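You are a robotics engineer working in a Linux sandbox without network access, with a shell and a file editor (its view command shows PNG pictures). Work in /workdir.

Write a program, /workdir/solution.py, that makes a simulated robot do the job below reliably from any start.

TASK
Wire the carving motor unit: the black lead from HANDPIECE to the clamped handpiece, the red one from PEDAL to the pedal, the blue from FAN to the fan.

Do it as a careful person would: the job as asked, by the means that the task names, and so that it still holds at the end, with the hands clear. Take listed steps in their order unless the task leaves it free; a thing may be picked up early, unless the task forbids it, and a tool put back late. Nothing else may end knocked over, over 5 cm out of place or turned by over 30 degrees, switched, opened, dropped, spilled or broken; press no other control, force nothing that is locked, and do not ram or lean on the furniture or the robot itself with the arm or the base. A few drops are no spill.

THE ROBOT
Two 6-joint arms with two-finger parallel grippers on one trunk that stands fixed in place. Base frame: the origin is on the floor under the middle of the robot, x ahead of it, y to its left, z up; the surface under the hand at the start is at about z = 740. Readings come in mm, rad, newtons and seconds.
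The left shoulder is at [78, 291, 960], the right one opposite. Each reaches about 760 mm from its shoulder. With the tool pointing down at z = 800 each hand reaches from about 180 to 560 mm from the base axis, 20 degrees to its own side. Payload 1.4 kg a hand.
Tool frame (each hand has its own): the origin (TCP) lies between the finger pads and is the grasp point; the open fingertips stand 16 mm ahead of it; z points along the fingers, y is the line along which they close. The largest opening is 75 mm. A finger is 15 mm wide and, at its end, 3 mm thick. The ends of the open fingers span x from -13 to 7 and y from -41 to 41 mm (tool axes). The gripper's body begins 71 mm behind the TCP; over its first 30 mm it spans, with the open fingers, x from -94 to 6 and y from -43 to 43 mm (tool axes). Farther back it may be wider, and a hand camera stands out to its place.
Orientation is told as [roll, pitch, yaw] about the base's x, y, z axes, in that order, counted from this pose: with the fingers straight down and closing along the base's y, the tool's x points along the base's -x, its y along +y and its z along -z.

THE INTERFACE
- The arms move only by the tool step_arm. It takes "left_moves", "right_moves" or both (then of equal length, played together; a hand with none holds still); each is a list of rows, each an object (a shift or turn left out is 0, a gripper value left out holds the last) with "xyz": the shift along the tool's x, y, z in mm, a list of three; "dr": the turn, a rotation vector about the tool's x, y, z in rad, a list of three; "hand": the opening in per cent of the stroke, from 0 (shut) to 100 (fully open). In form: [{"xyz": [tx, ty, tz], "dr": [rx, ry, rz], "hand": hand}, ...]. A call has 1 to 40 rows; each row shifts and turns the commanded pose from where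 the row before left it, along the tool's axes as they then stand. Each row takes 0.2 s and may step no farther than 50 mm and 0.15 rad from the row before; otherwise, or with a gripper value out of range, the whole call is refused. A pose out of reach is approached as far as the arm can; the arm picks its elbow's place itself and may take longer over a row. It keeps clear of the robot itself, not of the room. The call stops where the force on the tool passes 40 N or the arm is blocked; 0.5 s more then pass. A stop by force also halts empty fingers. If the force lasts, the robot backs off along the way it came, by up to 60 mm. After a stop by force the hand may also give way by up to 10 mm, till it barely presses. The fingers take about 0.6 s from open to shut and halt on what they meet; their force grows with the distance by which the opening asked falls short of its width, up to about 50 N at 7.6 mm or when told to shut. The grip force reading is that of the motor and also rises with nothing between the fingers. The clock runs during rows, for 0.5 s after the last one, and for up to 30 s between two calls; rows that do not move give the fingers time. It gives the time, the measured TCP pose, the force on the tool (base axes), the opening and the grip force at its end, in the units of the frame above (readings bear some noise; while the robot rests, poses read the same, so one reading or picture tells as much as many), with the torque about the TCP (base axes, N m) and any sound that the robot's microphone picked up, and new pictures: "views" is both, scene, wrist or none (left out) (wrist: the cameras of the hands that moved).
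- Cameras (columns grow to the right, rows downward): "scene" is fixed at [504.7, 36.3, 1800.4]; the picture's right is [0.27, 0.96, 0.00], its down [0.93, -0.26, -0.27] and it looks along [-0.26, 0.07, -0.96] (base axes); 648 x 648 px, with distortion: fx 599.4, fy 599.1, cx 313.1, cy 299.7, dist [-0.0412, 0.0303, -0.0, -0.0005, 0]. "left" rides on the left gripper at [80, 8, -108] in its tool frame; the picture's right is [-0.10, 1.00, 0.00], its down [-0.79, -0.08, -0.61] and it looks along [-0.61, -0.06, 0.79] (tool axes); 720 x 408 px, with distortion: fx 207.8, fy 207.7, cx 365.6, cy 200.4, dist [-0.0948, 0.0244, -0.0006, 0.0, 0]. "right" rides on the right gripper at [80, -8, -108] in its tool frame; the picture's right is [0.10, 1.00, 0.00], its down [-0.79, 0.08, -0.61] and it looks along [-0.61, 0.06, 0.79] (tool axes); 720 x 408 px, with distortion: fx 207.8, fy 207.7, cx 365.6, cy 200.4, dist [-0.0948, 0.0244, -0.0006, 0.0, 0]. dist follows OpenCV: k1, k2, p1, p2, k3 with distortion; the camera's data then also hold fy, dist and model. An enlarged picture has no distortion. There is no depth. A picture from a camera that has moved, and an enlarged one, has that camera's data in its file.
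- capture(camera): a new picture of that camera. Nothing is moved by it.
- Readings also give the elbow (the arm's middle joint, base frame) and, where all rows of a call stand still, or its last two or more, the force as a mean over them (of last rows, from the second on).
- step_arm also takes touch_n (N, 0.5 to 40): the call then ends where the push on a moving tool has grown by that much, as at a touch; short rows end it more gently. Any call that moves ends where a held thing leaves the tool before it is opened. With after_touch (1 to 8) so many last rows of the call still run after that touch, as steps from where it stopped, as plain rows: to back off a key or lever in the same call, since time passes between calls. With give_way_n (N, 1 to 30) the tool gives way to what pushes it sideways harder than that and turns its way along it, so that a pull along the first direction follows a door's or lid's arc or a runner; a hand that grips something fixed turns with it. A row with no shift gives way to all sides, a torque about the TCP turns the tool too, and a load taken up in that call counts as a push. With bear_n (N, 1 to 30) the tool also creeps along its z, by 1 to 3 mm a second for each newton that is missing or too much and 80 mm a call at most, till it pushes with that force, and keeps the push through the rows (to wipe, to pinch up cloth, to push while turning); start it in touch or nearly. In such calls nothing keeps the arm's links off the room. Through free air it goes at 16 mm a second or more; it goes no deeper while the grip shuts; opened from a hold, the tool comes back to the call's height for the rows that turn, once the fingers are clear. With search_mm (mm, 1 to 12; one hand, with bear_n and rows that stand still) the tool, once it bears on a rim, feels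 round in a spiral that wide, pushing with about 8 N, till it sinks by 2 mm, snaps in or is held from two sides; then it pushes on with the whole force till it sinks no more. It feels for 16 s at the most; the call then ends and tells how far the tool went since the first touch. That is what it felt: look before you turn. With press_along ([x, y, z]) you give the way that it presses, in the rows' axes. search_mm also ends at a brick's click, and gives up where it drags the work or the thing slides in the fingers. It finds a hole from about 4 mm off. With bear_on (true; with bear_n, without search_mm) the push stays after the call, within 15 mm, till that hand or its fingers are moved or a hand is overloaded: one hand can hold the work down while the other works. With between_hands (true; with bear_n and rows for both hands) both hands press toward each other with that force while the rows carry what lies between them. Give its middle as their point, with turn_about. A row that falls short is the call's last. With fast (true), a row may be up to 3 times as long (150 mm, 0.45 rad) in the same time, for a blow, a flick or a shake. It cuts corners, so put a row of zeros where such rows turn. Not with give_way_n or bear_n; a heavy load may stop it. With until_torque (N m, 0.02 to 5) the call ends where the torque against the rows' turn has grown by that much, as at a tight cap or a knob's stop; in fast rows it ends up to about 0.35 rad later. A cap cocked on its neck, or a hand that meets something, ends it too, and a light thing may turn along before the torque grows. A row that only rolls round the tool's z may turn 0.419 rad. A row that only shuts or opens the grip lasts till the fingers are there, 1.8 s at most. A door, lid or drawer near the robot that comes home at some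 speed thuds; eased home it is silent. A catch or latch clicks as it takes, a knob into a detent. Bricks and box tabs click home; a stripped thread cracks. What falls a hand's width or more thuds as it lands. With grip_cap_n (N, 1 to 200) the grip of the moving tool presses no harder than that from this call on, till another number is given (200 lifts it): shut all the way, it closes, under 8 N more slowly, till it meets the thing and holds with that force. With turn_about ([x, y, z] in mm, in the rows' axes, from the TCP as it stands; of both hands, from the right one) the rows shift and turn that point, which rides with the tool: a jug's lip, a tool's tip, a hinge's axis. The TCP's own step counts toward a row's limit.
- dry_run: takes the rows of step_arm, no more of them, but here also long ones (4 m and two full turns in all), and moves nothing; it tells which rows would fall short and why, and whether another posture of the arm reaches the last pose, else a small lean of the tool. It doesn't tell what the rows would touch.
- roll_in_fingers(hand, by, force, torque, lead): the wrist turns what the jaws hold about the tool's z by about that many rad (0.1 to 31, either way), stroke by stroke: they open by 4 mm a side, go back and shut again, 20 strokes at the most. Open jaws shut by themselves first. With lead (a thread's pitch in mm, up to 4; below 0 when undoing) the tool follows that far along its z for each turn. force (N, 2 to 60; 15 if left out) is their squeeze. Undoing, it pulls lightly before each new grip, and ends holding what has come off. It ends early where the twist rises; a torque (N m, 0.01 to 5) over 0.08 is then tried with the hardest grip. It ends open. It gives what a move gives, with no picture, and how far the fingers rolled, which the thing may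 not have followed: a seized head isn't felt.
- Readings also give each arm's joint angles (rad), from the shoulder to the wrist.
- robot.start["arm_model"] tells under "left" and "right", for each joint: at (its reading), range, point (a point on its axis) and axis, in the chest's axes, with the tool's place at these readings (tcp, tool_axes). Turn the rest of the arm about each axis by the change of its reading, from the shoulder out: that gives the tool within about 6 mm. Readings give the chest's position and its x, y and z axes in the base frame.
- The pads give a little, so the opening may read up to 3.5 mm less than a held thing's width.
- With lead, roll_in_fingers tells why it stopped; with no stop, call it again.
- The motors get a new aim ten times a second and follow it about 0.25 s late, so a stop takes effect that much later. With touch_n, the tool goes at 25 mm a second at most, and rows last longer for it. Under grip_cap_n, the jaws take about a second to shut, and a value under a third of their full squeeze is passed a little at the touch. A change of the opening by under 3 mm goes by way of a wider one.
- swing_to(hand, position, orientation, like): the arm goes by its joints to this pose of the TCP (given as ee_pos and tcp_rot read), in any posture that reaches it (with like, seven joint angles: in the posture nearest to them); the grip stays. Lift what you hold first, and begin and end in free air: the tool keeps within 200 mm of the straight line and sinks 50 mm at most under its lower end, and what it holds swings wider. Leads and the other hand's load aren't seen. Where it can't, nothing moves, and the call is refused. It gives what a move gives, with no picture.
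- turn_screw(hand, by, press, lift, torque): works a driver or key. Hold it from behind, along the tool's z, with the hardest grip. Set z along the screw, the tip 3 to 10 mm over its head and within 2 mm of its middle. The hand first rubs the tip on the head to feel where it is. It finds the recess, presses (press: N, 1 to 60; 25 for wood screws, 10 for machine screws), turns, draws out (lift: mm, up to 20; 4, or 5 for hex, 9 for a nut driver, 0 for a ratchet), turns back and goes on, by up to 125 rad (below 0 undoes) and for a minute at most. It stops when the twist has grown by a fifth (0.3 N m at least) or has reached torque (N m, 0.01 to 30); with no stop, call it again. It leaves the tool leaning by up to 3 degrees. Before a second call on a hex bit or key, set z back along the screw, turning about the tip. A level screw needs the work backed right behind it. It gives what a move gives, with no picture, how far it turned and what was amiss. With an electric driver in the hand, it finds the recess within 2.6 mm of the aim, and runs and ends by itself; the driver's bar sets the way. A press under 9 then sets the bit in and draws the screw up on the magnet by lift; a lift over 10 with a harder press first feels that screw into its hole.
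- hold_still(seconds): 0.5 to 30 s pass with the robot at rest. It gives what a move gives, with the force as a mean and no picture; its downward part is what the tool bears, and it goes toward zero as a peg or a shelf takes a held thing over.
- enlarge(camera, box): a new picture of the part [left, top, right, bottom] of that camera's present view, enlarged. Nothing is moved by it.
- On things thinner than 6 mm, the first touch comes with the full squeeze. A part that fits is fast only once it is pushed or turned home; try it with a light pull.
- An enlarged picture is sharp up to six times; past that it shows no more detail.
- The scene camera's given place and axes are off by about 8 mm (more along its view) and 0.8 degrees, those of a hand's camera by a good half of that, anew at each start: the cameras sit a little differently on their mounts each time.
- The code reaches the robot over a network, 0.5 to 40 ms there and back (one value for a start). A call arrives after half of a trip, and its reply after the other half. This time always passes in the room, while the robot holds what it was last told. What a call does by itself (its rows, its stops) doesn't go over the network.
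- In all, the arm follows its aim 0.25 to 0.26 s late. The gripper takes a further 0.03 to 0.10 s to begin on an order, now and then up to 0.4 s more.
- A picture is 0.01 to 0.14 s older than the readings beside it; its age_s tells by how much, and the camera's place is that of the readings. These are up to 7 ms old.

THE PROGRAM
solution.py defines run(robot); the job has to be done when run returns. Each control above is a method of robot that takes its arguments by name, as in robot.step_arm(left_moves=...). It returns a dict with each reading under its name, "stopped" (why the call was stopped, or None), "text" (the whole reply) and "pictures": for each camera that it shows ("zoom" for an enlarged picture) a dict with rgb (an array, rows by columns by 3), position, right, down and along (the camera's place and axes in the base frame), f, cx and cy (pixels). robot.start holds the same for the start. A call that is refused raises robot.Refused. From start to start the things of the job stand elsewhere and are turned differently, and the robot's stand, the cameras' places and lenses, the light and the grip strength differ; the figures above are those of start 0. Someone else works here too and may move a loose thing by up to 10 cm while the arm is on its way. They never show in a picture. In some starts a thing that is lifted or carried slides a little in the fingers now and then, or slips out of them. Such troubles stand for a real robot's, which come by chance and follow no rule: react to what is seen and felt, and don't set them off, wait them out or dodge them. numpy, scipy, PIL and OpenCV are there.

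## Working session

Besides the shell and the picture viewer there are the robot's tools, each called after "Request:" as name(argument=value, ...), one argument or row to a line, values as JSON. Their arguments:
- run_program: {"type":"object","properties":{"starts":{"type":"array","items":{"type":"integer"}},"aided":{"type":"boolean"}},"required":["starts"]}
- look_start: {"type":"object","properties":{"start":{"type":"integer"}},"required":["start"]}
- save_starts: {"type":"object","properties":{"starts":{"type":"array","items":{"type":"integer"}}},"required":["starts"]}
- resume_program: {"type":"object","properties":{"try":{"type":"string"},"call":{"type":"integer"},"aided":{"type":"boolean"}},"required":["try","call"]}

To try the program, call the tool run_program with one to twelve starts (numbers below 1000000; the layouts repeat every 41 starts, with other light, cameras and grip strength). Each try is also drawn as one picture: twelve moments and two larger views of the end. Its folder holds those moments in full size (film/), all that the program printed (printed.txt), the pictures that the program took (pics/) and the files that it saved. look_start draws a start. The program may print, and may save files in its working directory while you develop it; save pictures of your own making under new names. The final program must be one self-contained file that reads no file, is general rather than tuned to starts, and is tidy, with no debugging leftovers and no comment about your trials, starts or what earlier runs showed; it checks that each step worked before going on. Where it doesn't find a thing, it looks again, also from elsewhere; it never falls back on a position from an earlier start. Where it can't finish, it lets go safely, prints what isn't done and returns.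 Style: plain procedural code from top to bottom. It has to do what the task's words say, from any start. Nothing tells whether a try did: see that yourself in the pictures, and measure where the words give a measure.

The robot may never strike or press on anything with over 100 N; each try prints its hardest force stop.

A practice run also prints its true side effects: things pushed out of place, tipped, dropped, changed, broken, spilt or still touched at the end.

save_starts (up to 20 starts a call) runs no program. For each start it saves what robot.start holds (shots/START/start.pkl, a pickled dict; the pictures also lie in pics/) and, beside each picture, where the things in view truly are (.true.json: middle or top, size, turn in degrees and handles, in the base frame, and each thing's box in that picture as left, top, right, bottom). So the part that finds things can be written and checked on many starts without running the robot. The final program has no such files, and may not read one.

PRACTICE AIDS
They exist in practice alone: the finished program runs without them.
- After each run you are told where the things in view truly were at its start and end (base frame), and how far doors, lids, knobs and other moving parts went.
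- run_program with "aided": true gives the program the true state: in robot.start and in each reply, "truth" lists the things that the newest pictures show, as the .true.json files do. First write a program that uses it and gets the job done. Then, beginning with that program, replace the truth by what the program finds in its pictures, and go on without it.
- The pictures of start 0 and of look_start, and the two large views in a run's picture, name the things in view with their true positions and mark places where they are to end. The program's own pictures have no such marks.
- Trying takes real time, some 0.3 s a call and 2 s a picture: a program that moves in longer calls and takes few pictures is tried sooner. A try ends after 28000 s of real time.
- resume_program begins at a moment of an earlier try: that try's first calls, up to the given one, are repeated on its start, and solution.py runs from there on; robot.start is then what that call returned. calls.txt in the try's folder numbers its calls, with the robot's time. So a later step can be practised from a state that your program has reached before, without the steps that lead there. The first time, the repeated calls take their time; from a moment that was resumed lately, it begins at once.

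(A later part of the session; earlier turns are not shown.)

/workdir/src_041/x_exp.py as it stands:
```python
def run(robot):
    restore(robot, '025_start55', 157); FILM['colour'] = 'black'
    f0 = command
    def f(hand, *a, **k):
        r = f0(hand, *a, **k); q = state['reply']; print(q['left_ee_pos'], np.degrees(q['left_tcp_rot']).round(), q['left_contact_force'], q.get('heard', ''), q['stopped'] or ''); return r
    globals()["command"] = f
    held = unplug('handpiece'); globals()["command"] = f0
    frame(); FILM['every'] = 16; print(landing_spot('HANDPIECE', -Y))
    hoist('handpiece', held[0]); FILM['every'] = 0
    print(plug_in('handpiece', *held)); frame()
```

```bash
cd /workdir && cat src/d_plugs.py src/y_setup.py
```

```text
# ---------------------------------------------------------------- leads and plugs

def tints(colours, wood):
    """Colours as shares of the wood's.  Where a bright picture cuts red or green off, they are judged by the blue."""
    for channel, ratio in ((1, 1.4), (0, 1.35)):
        if wood[channel] > CUT_OFF:
            wood[channel] = max(wood[channel], ratio * wood[channel + 1])
    red, green, blue = (colours / wood).transpose(2, 0, 1)
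    green = np.maximum(green, blue * (colours[..., 1] > CUT_OFF))
    red = np.maximum(red, green * (blue / green) ** 2.5 * (colours[..., 0] > CUT_OFF))
    return np.dstack([red, green, blue])


def bench_view(picture, low, high, cell, height=PLUG_HALF[2]):
    """The picture laid on the bench between two corners: its points, and masks of wood and of each lead."""
    points = grid((BENCH + height) * Z, X, np.arange(low[0], high[0], cell), Y, np.arange(low[1], high[1], cell))
    colours, shown = sample(picture, points)
    eye, axes = viewpoint(picture)
    rays = (points - eye) @ axes
    shown &= (rays[..., 1] < -0.15 * rays[..., 2]) | (np.abs(rays[..., 0]) > 0.75 * rays[..., 2])
    shown &= ~at_devices(points, -5)
    bench = shown & on_bench(points)
    view = {"points": points, "cell": cell, "eye": eye, "shown": shown}
    if bench.sum() < 100:
        return dict(view, **{name: bench & False for name in ("wood", *LEADS)})
    tint = tints(cv2.GaussianBlur(colours, (0, 0), 0.7) + 2, np.median(colours[bench] + 2, axis=0))
    view["wood"] = shown & (np.abs(np.log(tint / tint[..., :1])) < [1, 0.15, 0.25]).all(2) & (tint[..., 0] > 0.5)
    weight = (view["wood"] & bench)[..., None].astype(np.float32)
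    window = (int(50 / cell),) * 2
    wood_tint = (cv2.blur(tint * weight, window) + 0.02) / (cv2.blur(weight, window)[..., None] + 0.02)
    red, green, blue = (tint / wood_tint).transpose(2, 0, 1)
    shown &= on_bench(points, -2)
    glare = (blue > green) & (green < 1.4) & on_bench(points, 10)
    view["red"] = shown & ((green < 0.75) | glare) & (red > 1.3 * green)
    view["blue"] = shown & (red < 0.75) & (blue - red > 0.45) & (blue > 2.1 * red)
    bluish = cv2.dilate(view["blue"].astype(np.uint8), disc(2 / cell)).astype(bool)
    grey = (red < 0.62) & (blue > 1.2 * red) | (red < 0.8) & (blue > 1.6 * red)
    dark = (red < 0.56) & ~at_devices(points, 11) & on_bench(points, 2)
    view["black"] = shown & (grey | dark) & ~bluish & ~view["red"]
    for colour in LEADS:
        labels, _ = ndimage.label(cv2.morphologyEx(view[colour].astype(np.uint8), cv2.MORPH_OPEN, disc(1 / cell)))
        view[colour] = (labels > 0) & (np.bincount(labels.ravel())[labels] > 40 / cell ** 2)
    return view


def at_devices(points, margin):
    """Which points lie in the row of devices, its front moved out by margin."""
    return np.any([(points[..., 0] > low[0] - margin) & (points[..., 1] > low[1] - 26) & (points[..., 1] < high[1] + 26)
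                   for low, high in device_boxes() if low[2] < BENCH], axis=0)


def on_bench(points, margin=0):
    low, high = state["bench"]
    return ((points[..., :2] > low + margin) & (points[..., :2] < high - margin)).all(-1)


def plug_pattern(view, middle, yaw):
    """What a plug should look like in the view: positive on its outline's inside, negative just outside."""
    reach = int(42 / view["cell"])
    axes = np.array([heading(yaw), heading(yaw + 90), Z])

    def outline(points):
        rays = middle + points @ axes - view["eye"]
        flat = view["eye"] + rays * (middle[2] - view["eye"][2]) / rays[:, 2:] - middle
        hull = cv2.convexHull(np.round((flat[:, 1::-1] / view["cell"] + reach) * 16).astype(np.int32))
        return cv2.fillConvexPoly(np.zeros((2 * reach + 1,) * 2, np.uint8), hull, 1, shift=4)

    body = outline(np.vstack([corners(0, PLUG_HALF - 2 + 2 * axis) for axis in np.eye(3)]))
    tail = outline(corners(-22 * X, [8, 2, 2])) & ~body
    band = cv2.dilate(body | outline(corners(22 * X, [4, 1, 1])), disc(4 / view["cell"]))
    band &= ~body & ~outline(corners(-22 * X, [8, 4, 4]))
    return ((body + tail) / (body + tail).sum() - band / band.sum()).astype(np.float32)


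def disc(radius):
    return cv2.getStructuringElement(cv2.MORPH_ELLIPSE, (2 * int(radius) + 1,) * 2)


def find_plugs(view, colour):
    """The plugs of a colour that lie in the view, best first."""
    others = np.any([view[other] for other in LEADS if other != colour], axis=0) | ~view["shown"]
    edge = int(56 / view["cell"])
    evidence = np.pad(view[colour] + 0.3 * others, edge, constant_values=0.3).astype(np.float32)
    filled = ring_mean(view[colour].astype(np.float32), 0, 9 / view["cell"])
    filled = cv2.GaussianBlur(filled, (0, 0), 3 / view["cell"])
    plugs = []
    for _ in range(8):
        row, column = np.unravel_index(filled.argmax(), filled.shape)
        if filled[row, column] < 0.45:
            break
        cv2.circle(filled, (int(column), int(row)), int(20 / view["cell"]), 0, -1)
        middle, patch = view["points"][row, column], evidence[row:row + 2 * edge + 1, column:column + 2 * edge + 1]

        def fit(yaw):
            scores = cv2.matchTemplate(patch, plug_pattern(view, middle, yaw), cv2.TM_CCORR)
            shift = (np.array(np.unravel_index(scores.argmax(), scores.shape)) - len(scores) // 2) * view["cell"]
            return {"colour": colour, "score": scores.max(), "middle": middle + np.r_[shift, 0], "yaw": yaw}

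        rough = max(map(fit, range(-180, 180, 12)), key=lambda plug: plug["score"])
        yaws = rough["yaw"] + np.arange(-12, 13, 1.5)
        scores = ndimage.gaussian_filter1d([fit(yaw)["score"] for yaw in yaws], 1.5, mode="nearest")
        plugs.append(fit(yaws[scores.argmax()]))
    return distinct([plug for plug in plugs if plug["score"] > 0.55])


def distinct(plugs):
    plugs = sorted(plugs, key=lambda plug: -plug["score"])
    return [plug for index, plug in enumerate(plugs)
            if all(np.linalg.norm(plug["middle"] - better["middle"]) > 22 for better in plugs[:index])]


def measure_bench(views):
    """The corners of the wooden bench top in front of the devices."""
    wood = np.any([view["wood"] for view in views], axis=0)
    spans = []
    for axis in (1, 0):
        counts = ndimage.median_filter(wood.sum(axis), 9)
        labels, _ = ndimage.label(counts > 0.4 * counts.max())
        spans.append(np.flatnonzero(labels == np.bincount(labels)[1:].argmax() + 1)[[0, -1]])
    low, high = views[0]["points"][tuple(spans)][:, :2]
    return low + 4, np.array([state["bench"][1][0], high[1] - 4])


def note_view(view):
    """Bring the map of the leads up to date where the view shows the bench; give the loose plugs in it."""
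    plugs = []
    for colour in LEADS:
        old = state["map"][colour]
        cells = (old - view["points"][0, 0, :2]).T / view["cell"]
        hidden = ndimage.map_coordinates(view["shown"].astype(np.uint8), cells, order=0) == 0
        thin = np.s_[::round(2 / view["cell"]), ::round(2 / view["cell"])]
        state["map"][colour] = np.vstack([old[hidden], view["points"][thin][view[colour][thin]][:, :2]])
        plugs += find_plugs(view, colour)
    seated = [state["sockets"][name] - 20 * X - view["eye"] for name in state["plugged"]]
    return [plug for plug in plugs
            if all(np.linalg.norm(np.cross(unit(plug["middle"] - view["eye"]), ray)) > 14 for ray in seated)]


def look_near(hand, plug, reach=60):
    """Look closely at where a plug should lie; how it lies, or None."""
    colour, middle = plug["colour"], plug["middle"]
    picture = shoot(hand, corners(middle, [reach, reach, 0]))
    seen = note_view(bench_view(picture, middle - 1.5 * reach, middle + 1.5 * reach, 0.5))
    seen = [other for other in seen if other["colour"] == colour and np.linalg.norm(other["middle"] - middle) < reach]
    return min(seen, key=lambda other: np.linalg.norm(other["middle"] - middle) - 100 * other["score"], default=None)


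def map_bench(shift=(0, 0, 0)):
    """Look down on the bench with each hand: which sockets are still filled, and the loose plugs by colour."""
    sockets = np.array(list(state["sockets"].values()))
    low, high = sockets.min(0) - [260, 220, 0], sockets.max(0) + [0, 260, 0]
    pictures = []
    for hand in sorted(SIDE, key=lambda hand: tool_pose(hand)[0][2]):
        middle = np.array([np.median(sockets[:, 0]) - 105, (low[1] + high[1]) / 2 + SIDE[hand] * 200, BENCH])
        travel(hand, middle + [-58, 0, 235] + shift, attitude(15, SIDE[hand] * 5))
        pictures.append(shoot(hand, corners(middle, [120, 270, 0])))
    if "bench" not in state:
        state["bench"] = low[:2] + [130, 220], high[:2] + [100, -260]
        state["bench"] = measure_bench([bench_view(picture, low, high, 1) for picture in pictures])
    for name, picture in itertools.product(sorted(state["plugged"]), pictures):
        if find_holes(picture, state["sockets"][name], 8, 8, 0.5):
            state["plugged"].pop(name, None)
    plugs = []
    for picture in pictures:
        view = bench_view(picture, low, high, 1)
        plugs += [dict(plug, score=plug["score"] - abs(plug["middle"][1] - view["eye"][1]) / 2000)
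                  for plug in note_view(view)]
    return {colour: distinct([plug for plug in plugs if plug["colour"] == colour])[:len(pair - state["plugged"].keys())]
            for colour, pair in LEADS.items()}


# ---------------------------------------------------------------- the job

def prepare(robot):
    """Begin with each arm as its model tells, and nothing known of the bench."""
    start = robot.start
    state.clear()
    state.update(robot=robot, angles={}, sounds="", sockets={}, plugged={}, failed=[], laid=[], landings=[],
                 map={colour: np.zeros((0, 2)) for colour in LEADS})
    note(start)
    chest, chest_axes = np.array(start["chest position"]), np.array(start["chest axes"])
    for hand in SIDE:
        given = {key: np.array(value, float) for key, value in start["arm_model"][hand].items()}
        model = {"at": given["at"][JOINTS], "range": given["range"][JOINTS],
                 "point": chest + given["point"][JOINTS] @ chest_axes, "axis": unit(given["axis"][JOINTS] @ chest_axes),
                 "tcp": chest + given["tcp"] @ chest_axes,
                 "tool": turn(turn_vector((given["tool_axes"] @ chest_axes).T))}
        lens = start["pictures"][hand]
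        tcp, axes = read_pose(hand)
        camera = turn(turn_vector(axes.T @ np.array([lens["right"], lens["down"], lens["along"]]).T))
        own = dict(model=model, lens=lens, mount=((lens["position"] - tcp) @ axes, camera), errors=np.zeros(18),
                   aim=(tcp, axes), aim_known=True, command=state["angles"][hand], lag=np.tile(FRICTION_LAG, (2, 1)),
                   edges=[], tips=[], sightings=[], touches=[])
        for key, value in own.items():
            state.setdefault(key, {})[hand] = value
```

```bash
cd /workdir && cat src/c_sockets.py src/b_calib.py
```

```text
# ---------------------------------------------------------------- sockets

def ring_mean(image, inner, outer):
    """Mean over a ring (radii in pixels) round each pixel."""
    span = np.arange(-int(outer), int(outer) + 1)
    radius = np.hypot(span[:, None], span)
    ring = ((radius >= inner) & (radius <= outer)).astype(np.float32)
    return cv2.filter2D(image, -1, ring / ring.sum())


def judge_hole(picture, place):
    """How plainly a dark hole with a bright collar lies there in a smooth face, and of what kind the face is."""
    angles = np.radians(np.arange(0, 360, 15))
    radii = np.array([1.7, 2.3, 3.6, 3.9, 5.3, 6.2, 7.3, 8.2, 11.9, 12.7])[:, None, None]
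    colours, shown = sample(picture, place + radii * (np.outer(np.cos(angles), Y) + np.outer(np.sin(angles), Z)))
    inside, collar, near, far, beyond = np.log(colours.mean(2) + 5).reshape(5, 2, -1).mean(1)
    contrast, roughness = collar - inside, np.abs(far - near) + np.abs(far - np.roll(far, 1))
    score = shown.all() * (contrast.mean() - 1.5 * contrast.std()) / (roughness.mean() + 0.03)
    _, green, blue = colours[4:8].mean((0, 1)) / (np.median(picture["rgb"][::8, ::8], axis=(0, 1)) + 1)
    return score, place, "fan" if blue < 0.8 * green else "ring" if np.median(far - beyond) > 0.2 else "handpiece"


def find_holes(picture, middle, half_width, half_height, cell):
    """The sockets' holes on the upright plane through middle, best first: (score, place, kind)."""
    points = grid(middle, Z, np.arange(-half_height - 4, half_height + 4, cell),
                  Y, np.arange(-half_width - 4, half_width + 4, cell))
    light = np.log(sample(picture, points)[0].mean(2) + 5)
    collar, squares = (ring_mean(image, 3.2 / cell, 4 / cell) for image in (light, light ** 2))
    rim = collar - ring_mean(light, 2 / cell, 3 / cell)
    edge, half = int(4 / cell), int(2 / cell)
    peaks = (rim > 0.1) & (rim ** 2 > 0.5 * (squares - collar ** 2)) & (rim == ndimage.maximum_filter(rim, 2 * edge))
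    holes = []
    for row, column in np.argwhere(peaks[edge:-edge, edge:-edge]) + edge:
        near = np.s_[row - half:row + half + 1, column - half:column + half + 1]
        holes.append(judge_hole(picture, points[near][rim[near] >= np.percentile(rim[near], 93)].mean(0)))
    return sorted((hole for hole in holes if hole[0] > 2.5), key=lambda hole: -hole[0])


def sweep_for_sockets(picture):
    """The sockets in a picture, each placed where its ray comes down to a socket's height."""
    eye, _ = viewpoint(picture)
    found = []
    for x in np.arange(eye[0] + 140, eye[0] + 480, 28):
        for _, seen, kind in find_holes(picture, np.array([x, eye[1], BENCH + 35]), 300, 26, 0.7):
            place = eye + (seen - eye) * (BENCH + SOCKET_HEIGHT.get(kind, 35) - eye[2]) / (seen[2] - eye[2])
            found += [hole for hole in find_holes(picture, place, 3, 3, 0.35)[:1] if hole[2] == kind]
    found.sort(key=lambda hole: -hole[0])
    return [(*hole, picture) for index, hole in enumerate(found)
            if all(abs(hole[1][1] - better[1][1]) > 25 for better in found[:index])]


def label_ink(picture, socket):
    """How much lettering stands over a socket of the unit; it grows with the length of the word."""
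    grey = sample(picture, grid(socket, Z, np.arange(17, 35, 0.5), Y, np.arange(-32, 32, 0.5)))[0].mean(2)
    return (cv2.morphologyEx(grey, cv2.MORPH_TOPHAT, np.ones((9, 9))) > 0.35 * np.median(grey)).any(0).mean()


def name_sockets(holes):
    """Group the holes of several pictures into the six sockets, by name; None unless all are there."""
    groups = []
    for hole in sorted(holes, key=lambda hole: -hole[0]):
        near = [group for group in groups if (np.abs(group[0][1] - hole[1])[:2] < [60, 32]).all()]
        if not near:
            groups.append([hole])
        elif hole[2] == near[0][0][2]:
            near[0].append(hole)
    groups.sort(key=lambda group: -sum(hole[0] ** 2 for hole in group))
    kinds = {kind: [group for group in groups if group[0][2] == kind] for kind in ("ring", "fan", "handpiece")}
    if len(kinds["ring"]) < 4 or not kinds["fan"] or not kinds["handpiece"]:
        return None
    middle = np.median([group[0][1][1] for group in kinds["ring"][:4]])
    *panel, pedal = sorted(kinds["ring"][:4], key=lambda group: abs(group[0][1][1] - middle))
    panel.sort(key=lambda group: np.median([label_ink(picture, place) for _, place, _, picture in group]))
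    words = sorted((pair[0] for pair in LEADS.values()), key=len)
    return dict(zip(words, panel), pedal=pedal, fan=kinds["fan"][0], handpiece=kinds["handpiece"][0])


def note_sighting(name, picture, place):
    eye, axes = viewpoint(picture)
    state["sightings"][picture["hand"]].append((name, picture["angles"], unit(place - eye) @ axes))


def sight_socket(hand, name, tip, axes):
    """Look at a socket past the held plug, from both sides; where this hand finds it, or None."""
    sightings = state["sightings"][hand]
    first = len(sightings)
    for number, offset in enumerate(SIGHTING_PLACES):
        if number == 2 and len(sightings) > first or not holds_plug(hand):
            break
        carry(hand, state["sockets"][name] + offset - axes @ tip, axes, pace=25)
        picture = shoot(hand, corners(state["sockets"][name], [0, 35, 35]))
        for _, place, _ in find_holes(picture, state["sockets"][name], 14, 14, 0.3)[:1]:
            note_sighting(name, picture, place)
    if len(sightings) == first:
        return None
    calibrate()
    _, angles, rays = zip(*sightings[first:])
    eyes, cameras = camera_poses(hand, np.array(angles))
    rays = np.einsum("nij,nj->ni", cameras, rays)
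    return np.mean(eyes + rays * (state["sockets"][name][0] - eyes[:, :1]) / rays[:, :1], axis=0)


def survey_sockets(shift):
    """Look along the row of devices with each hand and place the six sockets; False if one isn't found."""
    pictures = []
    for hand, side in SIDE.items():
        for y in (30, 190, 350):
            travel(hand, np.array([312, side * y, BENCH + 170]) + shift, attitude(42), gap=OPEN)
            note_edges(hand)
            pictures.append(shoot(hand, corners([480, side * y, BENCH + 40], [110, 170, 30])))
        park(hand)
    state.update(sockets={}, sightings={hand: [] for hand in SIDE})
    calibrate((0.08, 0.05, 0.03, 0.015, 0.005, 0))
    named = name_sockets([hole for picture in pictures for hole in sweep_for_sockets(picture)])
    if named is None:
        return False
    for name, holes in named.items():
        state["sockets"][name] = holes[0][1]
        for _, place, _, picture in holes:
            note_sighting(name, picture, place)
    calibrate((0, 0))
    return True


# ---------------------------------------------------------------- calibration

def note_edges(hand):
    """Record the straight edges in view; most run along an axis of the bench frame."""
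    picture = shoot(hand)
    grey = (255 * (cv2.cvtColor(picture["rgb"], cv2.COLOR_RGB2GRAY) / 255) ** 0.7).astype(np.uint8)
    segments = cv2.createLineSegmentDetector().detect(grey)[0]
    if segments is None:
        return
    starts, ends = segments[:, 0, :2], segments[:, 0, 2:]
    lengths = np.linalg.norm(ends - starts, axis=1)
    middles = (starts + ends) / 2 - [picture["cx"], picture["cy"]]
    on_gripper = (middles[:, 1] > -35) & (np.abs(middles[:, 0]) < 150)
    keep = ~on_gripper & (lengths > 14)
    if keep.any():
        normals = unit(np.cross(to_rays(picture, starts[keep]), to_rays(picture, ends[keep])))
        state["edges"][hand].append((picture["angles"], normals, np.hypot(0.006, 0.35 / lengths[keep])))


def note_fingertips(hand):
    """Record where the camera sees its own open fingertips, dark against the wall."""
    half = finger_gap(hand) / 2 + 1.3
    tcp, axes = tool_pose(hand)
    picture = shoot(hand, tcp + corners([TIP_X, 0, TIP_Z], [0, half + 20, 25]) @ axes.T)
    camera = mount(hand)
    for side in (1, -1):
        tip = np.array([TIP_X, side * half, TIP_Z])
        points = grid(tip, camera[1][:, 1], np.arange(-15, 15, 0.2), Y, np.arange(-15, 15, 0.2))
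        grey = cv2.GaussianBlur(sample(picture, points, camera)[0].mean(2), (0, 0), 1)
        labels, _ = ndimage.label(grey < (np.percentile(grey[-5:], 5) + np.median(grey)) / 2)
        finger = (labels == labels[-1, grey[-1].argmin()]) & (labels > 0)
        rows, columns = np.nonzero(finger)
        if len(rows) and rows.min() > 0 and finger[rows.min():rows.min() + 6].sum(1).max() < 30:
            seen = points[rows.min(), int(round(columns[rows < rows.min() + 6].mean()))]
            state["tips"][hand].append((tip, unit(seen - camera[0]) @ camera[1]))


def misfit(hand, errors, sockets, edges):
    """How badly the arm's errors and the socket places explain what this hand saw and touched."""
    parts = [errors / ERROR_SPREAD]
    angles, index, normals, directions, weights = edges
    _, axes = camera_poses(hand, angles, errors)
    parts.append(np.einsum("ni,nij,nj->n", directions, axes[index], normals) * weights)
    place, camera = mount(hand, errors)
    parts += [(unit(tip - place) - camera @ ray) / 0.002 for tip, ray in state["tips"][hand]]
    if state["sightings"][hand]:
        names, angles, rays = zip(*state["sightings"][hand])
        places, axes = camera_poses(hand, np.array(angles), errors)
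        away = np.array([sockets[name] for name in names]) - places
        reach = np.linalg.norm(away, axis=1, keepdims=True)
        parts.append(((away - reach * np.einsum("nij,nj->ni", axes, rays)) / (0.3 + 0.003 * reach)).ravel())
    for angles, gap in state["touches"][hand]:
        tcp, axes, _, _ = chain(hand, angles, errors)
        parts.append(tcp[:, 2] - tip_depth(axes, gap) - BENCH)
    return np.concatenate(parts)


def matched_edges(hand, slack):
    """Give each recorded edge the bench axis it best runs along, and a weight."""
    angles, normals, spreads = zip(*state["edges"][hand])
    index = np.repeat(np.arange(len(angles)), [len(part) for part in normals])
    normals, spread = np.vstack(normals), np.hypot(np.concatenate(spreads), slack)
    off = np.abs(np.einsum("nij,nj->ni", camera_poses(hand, np.array(angles))[1][index], normals))
    weights = 0.5 / spread / (1 + (off.min(1) / spread / 1.5) ** 2)
    return np.array(angles), index, normals, np.eye(3)[off.argmin(1)], weights


def calibrate(slacks=(0,)):
    """Fit both arms' errors and the socket places to all that was recorded."""
    names = list(state["sockets"])
    heights = [BENCH + SOCKET_HEIGHT[name] for name in names]

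    def unpack(values):
        return dict(zip(SIDE, values[:36].reshape(2, 18) * ERROR_SPREAD)), dict(zip(names, values[36:].reshape(-1, 3)))

    def residuals(values, edges):
        errors, sockets = unpack(values)
        return np.concatenate([misfit(hand, errors[hand], sockets, edges[hand]) for hand in SIDE]
                              + [(values[38::3] - heights) / 1.0])

    for slack in slacks:
        values = np.concatenate([state["errors"][hand] / ERROR_SPREAD for hand in SIDE] + [*state["sockets"].values()])
        edges = {hand: matched_edges(hand, slack) for hand in SIDE}
        fit = least_squares(residuals, values, args=(edges,), loss="soft_l1", f_scale=2, max_nfev=40, ftol=1e-4)
        state["errors"], state["sockets"] = unpack(fit.x)


def look_round(hand):
    """Let the hand see its fingertips and the room's edges from several postures."""
    side = SIDE[hand]
    travel(hand, np.array([330, side * 130, BENCH + 240]), attitude(55), gap=STROKE)
    note_fingertips(hand)
    travel(hand, np.array([300, side * 80, BENCH + 170]), attitude(35, -side * 80), gap=OPEN)
    note_edges(hand)
    travel(hand, np.array([300, side * 380, BENCH + 190]), attitude(22, side * 65))
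    note_edges(hand)
    park(hand)
    note_edges(hand)


def touch_bench(hand):
    """Feel the bench's height with the fingertips at a spot that is free of leads."""
    low, high = state["bench"]
    xs, ys = np.arange(low[0] + 30, high[0], 15), np.arange(low[1] + 40, high[1] - 40, 20)
    spots = grid(BENCH * Z, X, xs, Y, ys).reshape(-1, 3)
    axes = attitude(25)
    places = spots - axes @ [TIP_X, 0, TIP_Z]
    merit = np.minimum(room_from_leads(spots), 35) - np.abs(spots[:, 1] - SIDE[hand] * 120) / 30
    merit[~usable(hand, places, np.tile(axes, (len(spots), 1, 1)), 15)] = -np.inf
    if np.isfinite(merit.max()):
        place = places[merit.argmax()]
        park(OTHER[hand])
        travel(hand, place + 20 * Z, axes, gap=OPEN)
        if touch_down(hand, place + 4 * Z, axes):
            state["touches"][hand].append((state["angles"][hand], finger_gap(hand)))
    calibrate()
```

```bash
cd /workdir && cat src/dev.py src/devtrace.py src/x_resume.py src/x_exp.py src/inject.py ed.py chk.py trn.sh mapsof.py; ls runs | tail -30
```

```text
# ================= development harness
import pickle as _pickle, time as _time, traceback as _tb, copy as _copy, sys as _sys
np.set_printoptions(precision=1, suppress=True, linewidth=200)
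_LOG = []
_OUT = open('trace.txt', 'w')
def _say(*a): print(*a, file=_OUT, flush=True)
def _snap():
    return _copy.deepcopy({k: v for k, v in state.items() if k not in ('robot', 'lens', 'reply')})
class _Rec:
    def __init__(s, r): s.r = r; s.start = r.start; s.Refused = r.Refused; s.n = 0; s.truth = r.start.get('truth'); s.known = {t['name']: t for t in s.truth or []}
    def __getattr__(s, name):
        def f(**k):
            r = getattr(s.r, name)(**k); s.n += 1
            if r.get('pictures') and 'truth' in r: s.truth = r['truth']; s.known.update({t['name']: t for t in s.truth})
            _LOG.append(dict(kind='call', n=s.n, name=name, args=k, reply={a: b for a, b in r.items() if a != 'pictures'}, command=_copy.deepcopy(state.get('command')), errors=_copy.deepcopy(state.get('errors')), stack=[x.name for x in _tb.extract_stack()[-8:-1]]))
            extra = [l for l in r['text'].split('\n') if not l.startswith(('time', 'left_', 'right_', 'chest', 'stops so far')) and 'joints allow' not in l]
            if extra and name not in ('enlarge', 'capture'): _say('   #%d' % s.n, r.get('time'), [e[:170] for e in extra])
            return r
        return f
_shoot = shoot
def shoot(hand, points=None):
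    p = _shoot(hand, points)
    d = dict(p); d['rgb'] = cv2.imencode('.png', p['rgb'])[1]
    _LOG.append(dict(kind='pic', n=state['robot'].n, by=_sys._getframe(1).f_code.co_name, pic=d, points=points, truth=state['robot'].truth, gap=finger_gap(hand), errors=_copy.deepcopy(state['errors']), sockets=_copy.deepcopy(state['sockets']), plugged=dict(state['plugged'])))
    return p
def _short(v):
    if isinstance(v, np.ndarray):
        if v.shape == (3, 3): return 'att' + str(Rotation.from_matrix(v @ FINGERS_DOWN).as_euler('yxz', degrees=True).round())
        return str(v) if v.size < 8 else 'arr'
    if isinstance(v, dict): return 'pic' if 'rgb' in v else '{' + ','.join('%s:%s' % (k, _short(x)) for k, x in v.items()) + '}'
    if isinstance(v, (list, tuple)): return '(' + ', '.join(_short(x) for x in v) + ')'
    if isinstance(v, (float, np.floating)): return '%.2f' % v
    return str(v)
def _trace(name):
    f = globals()[name]
    def g(*a, **k):
        r = f(*a, **k)
        _say('#%d t=%.0f %s(%s) -> %s' % (state['robot'].n, state['reply']['time'], name, ', '.join(x for x in a if isinstance(x, str)), _short(r)[:700]))
        if name in _AFTER: _AFTER[name](r, *a, **k)
        return r
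    globals()[name] = g
_AFTER = {}
exec(open('/workdir/src/devtrace.py').read())
_run = run
def run(robot):
    t = _time.time(); c = _time.process_time()
    try: _run(_Rec(robot)); _verdict(state["robot"])
    except Exception: print(_tb.format_exc()[-600:]); _say(_tb.format_exc())
    print('real %.0f s, cpu %.0f s, pics %d' % (_time.time() - t, _time.process_time() - c, sum(e['kind'] == 'pic' for e in _LOG)))
    _pickle.dump(dict(start=robot.start, log=_LOG, state=_snap()), open('log.pkl', 'wb'))
def _true(colour, near):
    L = [t for t in state['robot'].truth or [] if t['name'] == colour + ' plug']
    return min(L, key=lambda t: np.linalg.norm(np.array(t['centre']) - near)) if L else None
def _tsock():
    h = state['sockets']['HANDPIECE']; x0 = round((h[0] + 62.5 - 21) / 50) * 50 + 21; y0 = round((h[1] - 10) / 50) * 50 + 10
    return {k: np.array(v) for k, v in dict(HANDPIECE=(x0-62.5,y0,780),PEDAL=(x0-62.5,y0-78,780),FAN=(x0-62.5,y0+78,780),handpiece=(x0-96.5,y0-210,785),pedal=(x0-72.5,y0-350,764),fan=(x0-47.5,y0+225,772)).items()}
def _after_look(r, hand, plug, *a):
    t = _true(plug['colour'], plug['middle'])
    if t: _say('      true', t['centre'], t['tilt'], 'err', None if r is None else r['middle'] - t['centre'])
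def _after_line(r, hand, tip, target, axes):
    name = min(state['sockets'], key=lambda n: np.linalg.norm(state['sockets'][n] - target))
    e = dict(kind='aim', n=state['robot'].n, name=name, hand=hand, tip=tip, target=target, pose=tool_pose(hand), true=None, tsock=_tsock()[name], sock=state['sockets'][name])
    if state['robot'].truth:
        shoot(hand, corners(target, [30, 30, 20]))
        t = e['true'] = _true([c for c, p in LEADS.items() if name in p][0], target)
        if t: _say('      true tip', np.array(t['centre']) + [25, 0, 0] - _tsock()[name], t['tilt'], 'model', pin_place(hand, tip) - state['sockets'][name])
    _LOG.append(e)
def _after_press(r, hand, tip, hole, axes):
    aim = [e for e in _LOG if e['kind'] == 'aim'][-1]; r = aim['ok'] = 'snap' in ''.join(str(e['reply'].get('heard', '')) for e in _LOG if e['kind'] == 'call' and e['n'] > aim['n']).split('pop')[-1]
    calls = [e for e in _LOG if e['kind'] == 'call' and e['n'] > aim['n'] and e['name'] == 'step_arm']
    tcp, ax, _, _ = chain(hand, np.array([c['reply'][hand + '_joint angles'] for c in calls])[:, JOINTS])
    aim['path'] = tcp + ax @ tip - hole
    _say('      path', ' '.join('%.1f,%.0f,%.0f%s' % (*p, '*' * ('heard' in c['reply'])) for p, c in zip(aim['path'], calls)))
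def _after_gap(r, hand, gap):
    tcp, axes = tool_pose(hand)
    _say('      pose', _short((tcp, axes)), 'tip z %.1f' % (tcp[2] - tip_depth(axes, 14) - BENCH))
def _after_pick(r, plug, grasp): _say('      grasp', list(grasp.values()))
_AFTER.update(pick=_after_pick, look_near=_after_look, line_up=_after_line, press_home=_after_press, set_gap=_after_gap)
for _n in 'survey_sockets map_bench look_near sight_socket next_socket plan_shift straddle landing_spot hoist unplug pick line_up press_home set_gap'.split(): _trace(_n)
def _verdict(robot):
    aims = [e for e in _LOG if e['kind'] == 'aim']
    print('t=%.0f' % state['reply']['time'], 'maps', sum(e['kind'] == 'pic' and e['by'] == 'map_bench' for e in _LOG) // 2, 'presses', [sum(e['name'] == n for e in aims) for n in ORDER])
import pickle, types
np.set_printoptions(precision=0, suppress=True, linewidth=200)
def restore(robot, run, n):
    d = pickle.load(open('/workdir/runs/%s/log.pkl' % run, 'rb'))
    prepare(types.SimpleNamespace(start=d['start']))
    state.update(d['state']); state['robot'] = robot; state.update(failed=[], laid=[])
    for e in d['log']:
        if e['n'] > n: break
        if e['kind'] == 'pic': state.update(sockets=e['sockets'], plugged=e['plugged'])
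        elif e['kind'] == 'call': state.update(errors=e['errors'], command=e['command'])
    for hand in SIDE:
        t, a, _, _ = chain(hand, state['command'][hand], np.zeros(18)); state['aim'][hand] = t[0], a[0]; state['aim_known'][hand] = True
    note(robot.start)
    lens = d['start']['pictures']['scene']; ax = np.array([lens['right'], lens['down'], lens['along']]).T
    low, high = state['bench']
    px = to_pixels(lens, (corners(np.r_[(low + high) / 2, 740], np.r_[(high - low) / 2, 0]) - lens['position']) @ ax)
    c = px.mean(0); h = min(323, np.ptp(px, axis=0).max() / 2)
    c = np.clip(c, h, 648 - h); FILM['box'] = [int(v) for v in np.r_[c - h, c + h]]
FILM = dict(n=0, every=0, ims=[], colour='blue')
def frame(tag=''):
    r = state['robot'].enlarge(camera='scene', box=FILM['box']); p = r['pictures']['zoom']
    low, high = state['bench']
    g = grid(np.array([low[0] + 300, high[1] + 110, 745]), -X, np.arange(0, 420, 1.8), -Y, np.arange(0, 930, 1.8))
    im = sample(p, g, (np.array(p['position']), np.array([p['right'], p['down'], p['along']]).T))[0]
    im = np.ascontiguousarray((255 * (im / 240).clip(0, 1) ** .8).astype(np.uint8))
    cv2.putText(im, '%d %s' % (len(FILM['ims']), tag), (3, 14), 0, .5, (255, 255, 0), 1)
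    print(len(FILM['ims']), tag, [np.array(t['centre']) for t in r.get('truth', []) if t['name'] == FILM['colour'] + ' plug'], state['sounds'][-12:])
    FILM['ims'].append(im); ims = FILM['ims'] + [im * 0] * (-len(FILM['ims']) % 3)
    cv2.imwrite('/workdir/tmp/film.png' if False else 'strip.png', np.vstack([np.hstack(ims[k:k + 3]) for k in range(0, len(ims), 3)])[..., ::-1])
_step = step
def step(hand, rows, **options):
    if not FILM['every']: return _step(hand, rows, **options)
    ok = True
    for k in range(0, len(rows), FILM['every']):
        ok &= _step(hand, rows[k:k + FILM['every']], **options); frame(str(tool_pose(hand)[0]))
    return ok
def run(robot):
    restore(robot, "042_start73", 60); ims = []; park("left")
    for p, a in (([300, 30, 830], attitude(30)), ([335, -30, 830], attitude(30, 60))):
        travel('right', np.array(p, float), a, gap=75); ims.append(shoot('right', corners([335, 35, 745], [40, 50, 5]))['rgb'])
    cv2.imwrite('strip.png', np.hstack(ims)[..., ::-1])

# dev only: drop the held plug once, part of the way through a carrying move
_rng = np.random.default_rng()
_INJ = dict(at=int(_rng.integers(0, 20)), n=0)
_step0 = step
def step(hand, rows, **options):
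    stack = [x.name for x in _tb.extract_stack()]
    if holds_plug(hand) and 'command' in stack and len(rows) > 8 and {'hoist', 'sight_socket'} & set(stack):
        _INJ['n'] += 1
        if _INJ['n'] == _INJ['at'] + 1:
            k = int(_rng.integers(2, len(rows) - 2))
            _step0(hand, rows[:k] + [dict(r, hand=45) for r in rows[k:k + 2]], **options)
            print('DROP #%d' % state['robot'].n, [s for s in stack if s in ('hoist', 'sight_socket')], tool_pose(hand)[0], len(state['plugged']))
            _step0(hand, [{}] * 3 + [{'hand': 0}, {}, {}])
            state['aim'][hand], state['aim_known'][hand], state['command'][hand] = read_pose(hand), False, state['angles'][hand]
            return False
    return _step0(hand, rows, **options)
def sub(f,a,b,n=1):
    s=open(f).read(); assert a in s,(f,a); open(f,'w').write(s.replace(a,b) if n==0 else s.replace(a,b,n))
def between(f,a,b,new):
    s=open(f).read(); i=s.index(a); j=s.index(b,i) if b else len(s); open(f,'w').write(s[:i]+new+s[j:])
A,B,C,D,E,F,S,M=['/workdir/src/%s.py'%n for n in 'a_base b_calib c_sockets d_plugs e_plan f_handle y_setup z_main'.split()]
# chk.py RUN : per start: sounds, stops, shifts, failed picks, loose plugs' nearest approach to the front edge, landing errors
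import sys,re
exec(open('off.py').read())
for r in sorted(glob.glob('runs/%s_*'%sys.argv[1])):
    s=int(r.split('start')[1]); T=open(r+'/trace.txt').read(); d=pickle.load(open(r+'/log.pkl','rb')); edge=d['state']['bench'][0][0]
    M=[e for e in d['log'] if e['kind']=='pic' and e['by']=='map_bench']; line=''
    for k in range(1,len(M)//2):
        P=[(c,p) for e in M[2*k:2*k+2] for c,p in true_plugs(e['truth'] or []) if not set(LEADS[c])&set(e['plugged'])]
        if P: line+=' '+'/'.join('%s%d'%(c[-1],min(p[0] for cc,p in P if cc==c)-edge) for c in ('red','blue') if any(cc==c for cc,_ in P))
    land=[]
    for n,name,v in re.findall(r'#(\d+) t=\d+ landing_spot\((\w+)\) -> \[(.*?)\]',T):
        v=np.array(v.split(),float); nx=[e for e in M if e['n']>int(n)][:2]
        P=[p for e in nx for c,p in true_plugs(e['truth'] or []) if name in LEADS[c] and p[2]<758]
        land.append('%s%s'%(name[0],min((p-v for p in P),key=np.linalg.norm)[:2].round().astype(int) if P else '?'))
    print(s,s%41,'maps',len(M)//2,'shift',T.count('plan_shift'),'miss',T.count('pick() -> None'),'nopress',len(re.findall(r'press_home.*False',T)),{w:T.count(w) for w in ('pop','thud','unplug','out of reach','touch') if w in T} or '',line,' '.join(land))
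# trn.sh run from to [width]
sh tr.sh $1 ${4:-200} | awk -v a=$2 -v b=$3 '{ if (match($1,/^#[0-9]+/)) n=substr($1,2)+0; if (n>=a && n<=b) print }' | grep -v map_bench
# montage of all pictures after the survey in an unaided run (skipping the second of each pair)
import sys,glob,json,os,subprocess
run=sys.argv[1]; lo,hi=int(sys.argv[2]),int(sys.argv[3]); ns=sorted(int(os.path.basename(f).split('_')[0]) for f in glob.glob('runs/%s/pics/*_zoom.png'%run))
ns=[n for n in ns if lo<=n<=hi]; print(len(ns))
subprocess.run(['python','mz.py',run,sys.argv[4],sys.argv[5]]+[str(n) for n in ns])
040_start220
040_start223
040_start225
040_start227
040_start232
040_start234
040_start248
040_start252
041_start32
041_start33
041_start34
041_start35
041_start36
041_start37
041_start38
041_start39
041_start40
041_start500
041_start600
041_start700
042_start122
042_start32
042_start36
042_start40
042_start70
042_start73
042_start77
042_start81
043_start73
044_start73
```

```bash
cd /workdir && cat off.py mz.py tr.sh; sh trn.sh 042_start73 60 400 170 | grep -v "pose\|path\|true tip" | head -120
```

```text
import pickle,types,time,sys,glob,copy
_parts=sorted(glob.glob('/workdir/src/[a-w]_*.py'))+['/workdir/src/y_setup.py']
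for _f in _parts: exec(compile(open(_f).read(),_f,'exec'))
np.set_printoptions(precision=1,suppress=True,linewidth=200)
LAY={0:(521,110),1:(521,-40),2:(571,160),3:(571,110),4:(571,-40),5:(521,10),6:(521,-40),7:(521,60),8:(521,10),9:(571,110),10:(621,-40),11:(521,-40),12:(621,160),13:(521,110),14:(621,160),15:(521,110),16:(571,160),17:(471,110),18:(571,110),19:(471,110),20:(521,60),21:(621,10),22:(521,160),23:(571,-40),24:(521,60),25:(521,60),26:(571,10),27:(621,10),28:(521,60),29:(521,60),30:(571,-40),31:(571,10),32:(521,60),33:(621,-40),34:(571,60),35:(571,60),36:(471,10),37:(521,60),38:(621,10),39:(521,10),40:(571,-40)}
def true_sockets(s):
    x0,y0=LAY[s%41]
    return {k:np.array(v,float) for k,v in dict(HANDPIECE=(x0-62.5,y0,780),PEDAL=(x0-62.5,y0-78,780),FAN=(x0-62.5,y0+78,780),handpiece=(x0-96.5,y0-210,785),pedal=(x0-72.5,y0-350,764),fan=(x0-47.5,y0+225,772)).items()}
def load(run):
    d=pickle.load(open('/workdir/runs/%s/log.pkl'%run,'rb'))
    prepare(types.SimpleNamespace(start=d['start']))
    state.update(d['state'])
    pics=[e for e in d['log'] if e['kind']=='pic']
    for e in pics: e['pic']['rgb']=cv2.imdecode(e['pic']['rgb'],-1)
    return d,pics
def save(ims,cols=1,name='/workdir/tmp/m.png',scale=1):
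    ims=[np.clip(np.dstack([i]*3) if i.ndim==2 else i,0,255).astype(np.uint8) for i in ims]
    h=max(i.shape[0] for i in ims)+2;w=max(i.shape[1] for i in ims)+2
    M=np.zeros((h*((len(ims)+cols-1)//cols),w*cols,3),np.uint8)
    for k,i in enumerate(ims): M[k//cols*h:k//cols*h+i.shape[0],k%cols*w:k%cols*w+i.shape[1]]=i
    if scale!=1: M=cv2.resize(M,None,fx=scale,fy=scale,interpolation=cv2.INTER_AREA if scale<1 else cv2.INTER_NEAREST)
    cv2.imwrite(name,M[...,::-1])
def true_plugs(truth):
    return [(t['name'].split()[0],np.array(t['centre'])) for t in truth if t['name'].endswith('plug')]
def paint(view,pic,plugs=()):
    c=sample(pic,view['points'])[0]*(0.35+0.4*view['wood']+0.25*view['shown'])[...,None]
    c[view['red']]=(255,0,0);c[view['blue']]=(0,80,255);c[view['black']]=(0,160,0)
    c=np.ascontiguousarray(c)
    for p in plugs:
        px=lambda q:tuple(((q-view['points'][0,0])[1::-1]/view['cell']).round().astype(int).tolist())
        cv2.line(c,px(p['middle']),px(p['middle']+25*heading(p['yaw'])),(255,255,255),1); cv2.circle(c,px(p['middle']),2,(255,255,255),-1)
    return c[::-1,::-1]
import sys,cv2,numpy as np,glob
run,cols,scale=sys.argv[1],int(sys.argv[2]),float(sys.argv[3]); ims=[]
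for n in sys.argv[4:]:
    im=cv2.imread(glob.glob('runs/%s/pics/%03d_*.png'%(run,int(n)))[0]); im=cv2.resize(im,(int(720*scale),int(408*scale)),interpolation=cv2.INTER_AREA)
    im=(255*(im/235.).clip(0,1)**.75).astype(np.uint8); cv2.putText(im,n,(3,14),0,.5,(0,255,255),1); ims.append(im)
ims+=[ims[0]*0]*(-len(ims)%cols)
cv2.imwrite('tmp/m.png',np.vstack([np.hstack(ims[k:k+cols]) for k in range(0,len(ims),cols)]))
sed -e 's/colour://g; s/score://g; s/middle://g; s/hand://g; s/ 747.5//g; s/\.00//g; s/  */ /g' runs/$1/trace.txt | grep -v "^ .[0-9]* [0-9.]* ..[a-z]* joints allow[^,]*,[^,]*$" | cut -c1-${2:-260}
#60 t=96 next_socket() -> handpiece
#63 t=103 look_near(right) -> {black,0.90,[ 364.3 -167.9 ],yaw:-81}
 true [353.0, -164.0, 747.0] 90 err [11.3 -3.9 0.5]
#68 t=110 straddle() -> [ 364.3 -167.7 747.2]
#69 t=111 set_gap(right) -> 13.90
#70 t=113 pick() -> ([-10.1 0. 15.9], [-1. 0. 0.3])
 grasp ['right', 18, 15, 0, 0, 0]
#70 t=113 landing_spot(HANDPIECE) -> [405.4 16.1]
 #74 155.2 ['heard: thud']
#75 t=160 hoist(handpiece) -> None
#79 t=164 sight_socket(right, handpiece) -> [ 439.4 -152.4 784.3]
#81 t=171 line_up(right) -> 1.11
 #90 178.9 ['heard: snap']
#94 t=184 press_home(right) -> None
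#95 t=187 set_gap(right) -> 27.90
#100 t=193 next_socket() -> HANDPIECE
#100 t=193 plan_shift(HANDPIECE) -> ({left,lean:15,ahead:3.50,roll:24,flip:0,lift:1}, {black,0.66,[307.8 23.1],yaw:-102})
#103 t=202 look_near(left) -> {black,0.65,[451.9 11.9],yaw:-79.50}
 true [441.0, 17.0, 748.0] 90 err [10.9 -5.1 -0.5]
#105 t=206 straddle() -> [451.9 11.9]
#106 t=208 set_gap(left) -> 14.10
#107 t=209 pick() -> ([ 2.9 -0. 20.3], [-1. -0. 0.3])
 grasp ['left', 15, 3.5, 24, 0, 1.0]
#110 t=217 set_gap(left) -> 28.10
#112 t=219 look_near(left) -> {black,0.86,[320.8 30.1],yaw:-24}
 true [312.0, 34.0, 748.0] 90 err [ 8.8 -3.9 -0.5]
#116 t=227 next_socket() -> HANDPIECE
#116 t=227 plan_shift(HANDPIECE) -> ({left,lean:15,ahead:-5.50,roll:0,flip:0,lift:4}, {black,0.69,[378.2 -80.9],yaw:-39})
#119 t=234 look_near(left) -> {black,0.85,[322.4 31.4],yaw:-24}
 true [312.0, 34.0, 748.0] 90 err [10.4 -2.6 -0.5]
#121 t=239 straddle() -> [322.4 31.4]
#122 t=240 set_gap(left) -> 13.90
#123 t=242 pick() -> ([10. 0. 11.4], [-1. 0. 0.3])
 grasp ['left', 15, -5.5, 0, 0, 4.0]
#126 t=250 set_gap(left) -> 27.90
#128 t=252 look_near(left) -> {black,0.94,[378.7 -70.9],yaw:-48}
 true [365.0, -69.0, 748.0] 88 err [13.7 -1.9 -0.5]
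#130 t=255 look_near(left) -> {black,0.91,[379.7 -77.9],yaw:-49.50}
 true [365.0, -69.0, 748.0] 88 err [14.7 -8.9 -0.5]
#135 t=264 straddle() -> [377.2 -74.5 749.6]
#136 t=266 set_gap(left) -> 13.90
#137 t=267 pick() -> ([-1.7 -0. 17.2], [-0.7 -0. 0.7])
 grasp ['left', 44, 15, 0, 0, 0]
#141 t=273 sight_socket(left, HANDPIECE) -> [475. 59.8 781. ]
#143 t=279 line_up(left) -> 0.69
 #153 288.6 ['heard: snap']
#157 t=294 press_home(left) -> None
#158 t=295 set_gap(left) -> 27.90
#163 t=303 next_socket() -> PEDAL
#163 t=303 plan_shift(PEDAL) -> ({left,lean:15,ahead:3.50,roll:0,flip:0,lift:4}, {red,0.75,[354.9 14.8],yaw:18})
#166 t=311 look_near(left) -> {red,0.77,[328.2 22.8],yaw:34.50}
 true [315.0, 23.0, 750.0] 90 err [13.2 -0.2 -2.5]
#168 t=316 straddle() -> [328.2 22.8]
#169 t=322 set_gap(left) -> 13.90
#170 t=324 pick() -> ([-1. 0. 14.8], [-1. -0. 0.3])
 grasp ['left', 15, 3.5, 0, 0, 4.0]
#173 t=329 set_gap(left) -> 28.10
#175 t=331 look_near(left) -> {red,0.84,[354.9 16.8],yaw:27}
 true [337.0, 14.0, 754.0] 93 err [17.9 2.8 -6.5]
#178 t=339 look_near(right) -> {red,0.77,[363.4 21.8],yaw:25.50}
 true [337.0, 14.0, 754.0] 93 err [26.4 7.8 -6.5]
#186 t=352 straddle() -> [362.7 21.3 747.6]
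#187 t=354 set_gap(right) -> 14.80
#188 t=356 pick() -> ([ 1. -0. 17.6], [-0.7 -0. 0.7])
 grasp ['right', 44, 15, 0, 0, 0]
#188 t=356 landing_spot(pedal) -> [ 394.4 -250.7 ]
#195 t=392 hoist(PEDAL) -> None
#199 t=396 sight_socket(right, PEDAL) -> [477.4 -19.2 781.1]
#202 t=405 line_up(right) -> 0.90
#219 t=422 press_home(right) -> None
#224 t=435 line_up(right) -> 1.74
#244 t=455 press_home(right) -> None
#248 t=465 line_up(right) -> 0.05
#268 t=485 press_home(right) -> None
#273 t=497 line_up(right) -> 0.85
#293 t=517 press_home(right) -> None
#298 t=530 line_up(right) -> 1.04
#319 t=551 press_home(right) -> None
#324 t=564 line_up(right) -> 2.89
#344 t=584 press_home(right) -> None
#348 t=593 set_gap(right) -> 27.90
#350 t=595 look_near(right) -> {red,0.74,[389.4 -68.7],yaw:-69}
 true [368.0, -62.0, 751.0] 87 err [21.4 -6.7 -3.5]
```

```bash
cd /workdir && sh trn.sh 042_start73 351 900 170 | grep -v "pose\|path\|true\|set_gap\|straddle\|line_up" | head -90; python mapsof.py 042_start73 20 120 4 0.5
```

```text
14
```

View /workdir/tmp/m.png

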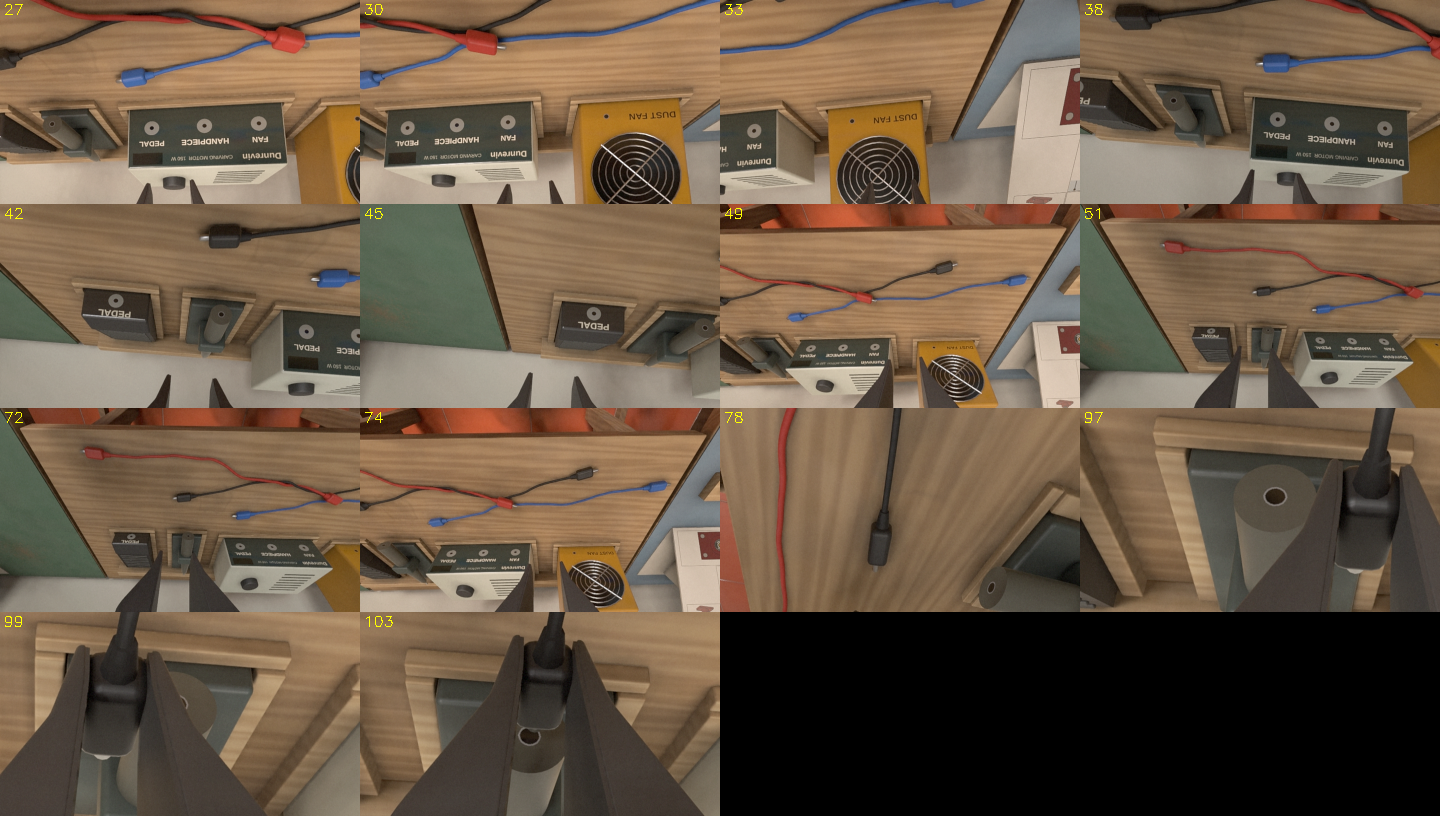

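```bash
cd /workdir && wc -l runs/042_start73/trace.txt; tail -5 runs/042_start73/trace.txt | cut -c1-200; cat runs/042_start73/printed.txt | tail -5; sh trn.sh 042_start73 351 900 170 | head
```

```text
118 runs/042_start73/trace.txt
      path -0.2,1,4 1.3,1,3 2.8,-0,1 5.4,-0,3 8.2,-0,3 9.7,-0,2 11.8,0,2 13.3,-0,1 15.0,1,0 16.0,1,-0 17.3,3,0 19.3,2,1 20.8,1,2 21.9,1,3 21.7,1,3 21.5,2,4 22.6,1,4 21.9,1,1 16.2,3,-1
#348 t=593 set_gap(right) -> 27.90
      pose ([397.1 -74.7 764. ], att[-44.   1. -30.]) tip z 7.5
#350 t=595 look_near(right) -> {colour:red,score:0.74,middle:[389.4 -68.7 747.5],yaw:-69.00}
      true [368.0, -62.0, 751.0] 87 err [21.4 -6.7 -3.5]
Not done: the red lead is not in the socket pedal.
Not done: the blue lead is not in the socket FAN.
Not done: the blue lead is not in the socket fan.
t=600 maps 5 presses [1, 1, 6, 0, 0, 0]
real 1801 s, cpu 32 s, pics 54
```

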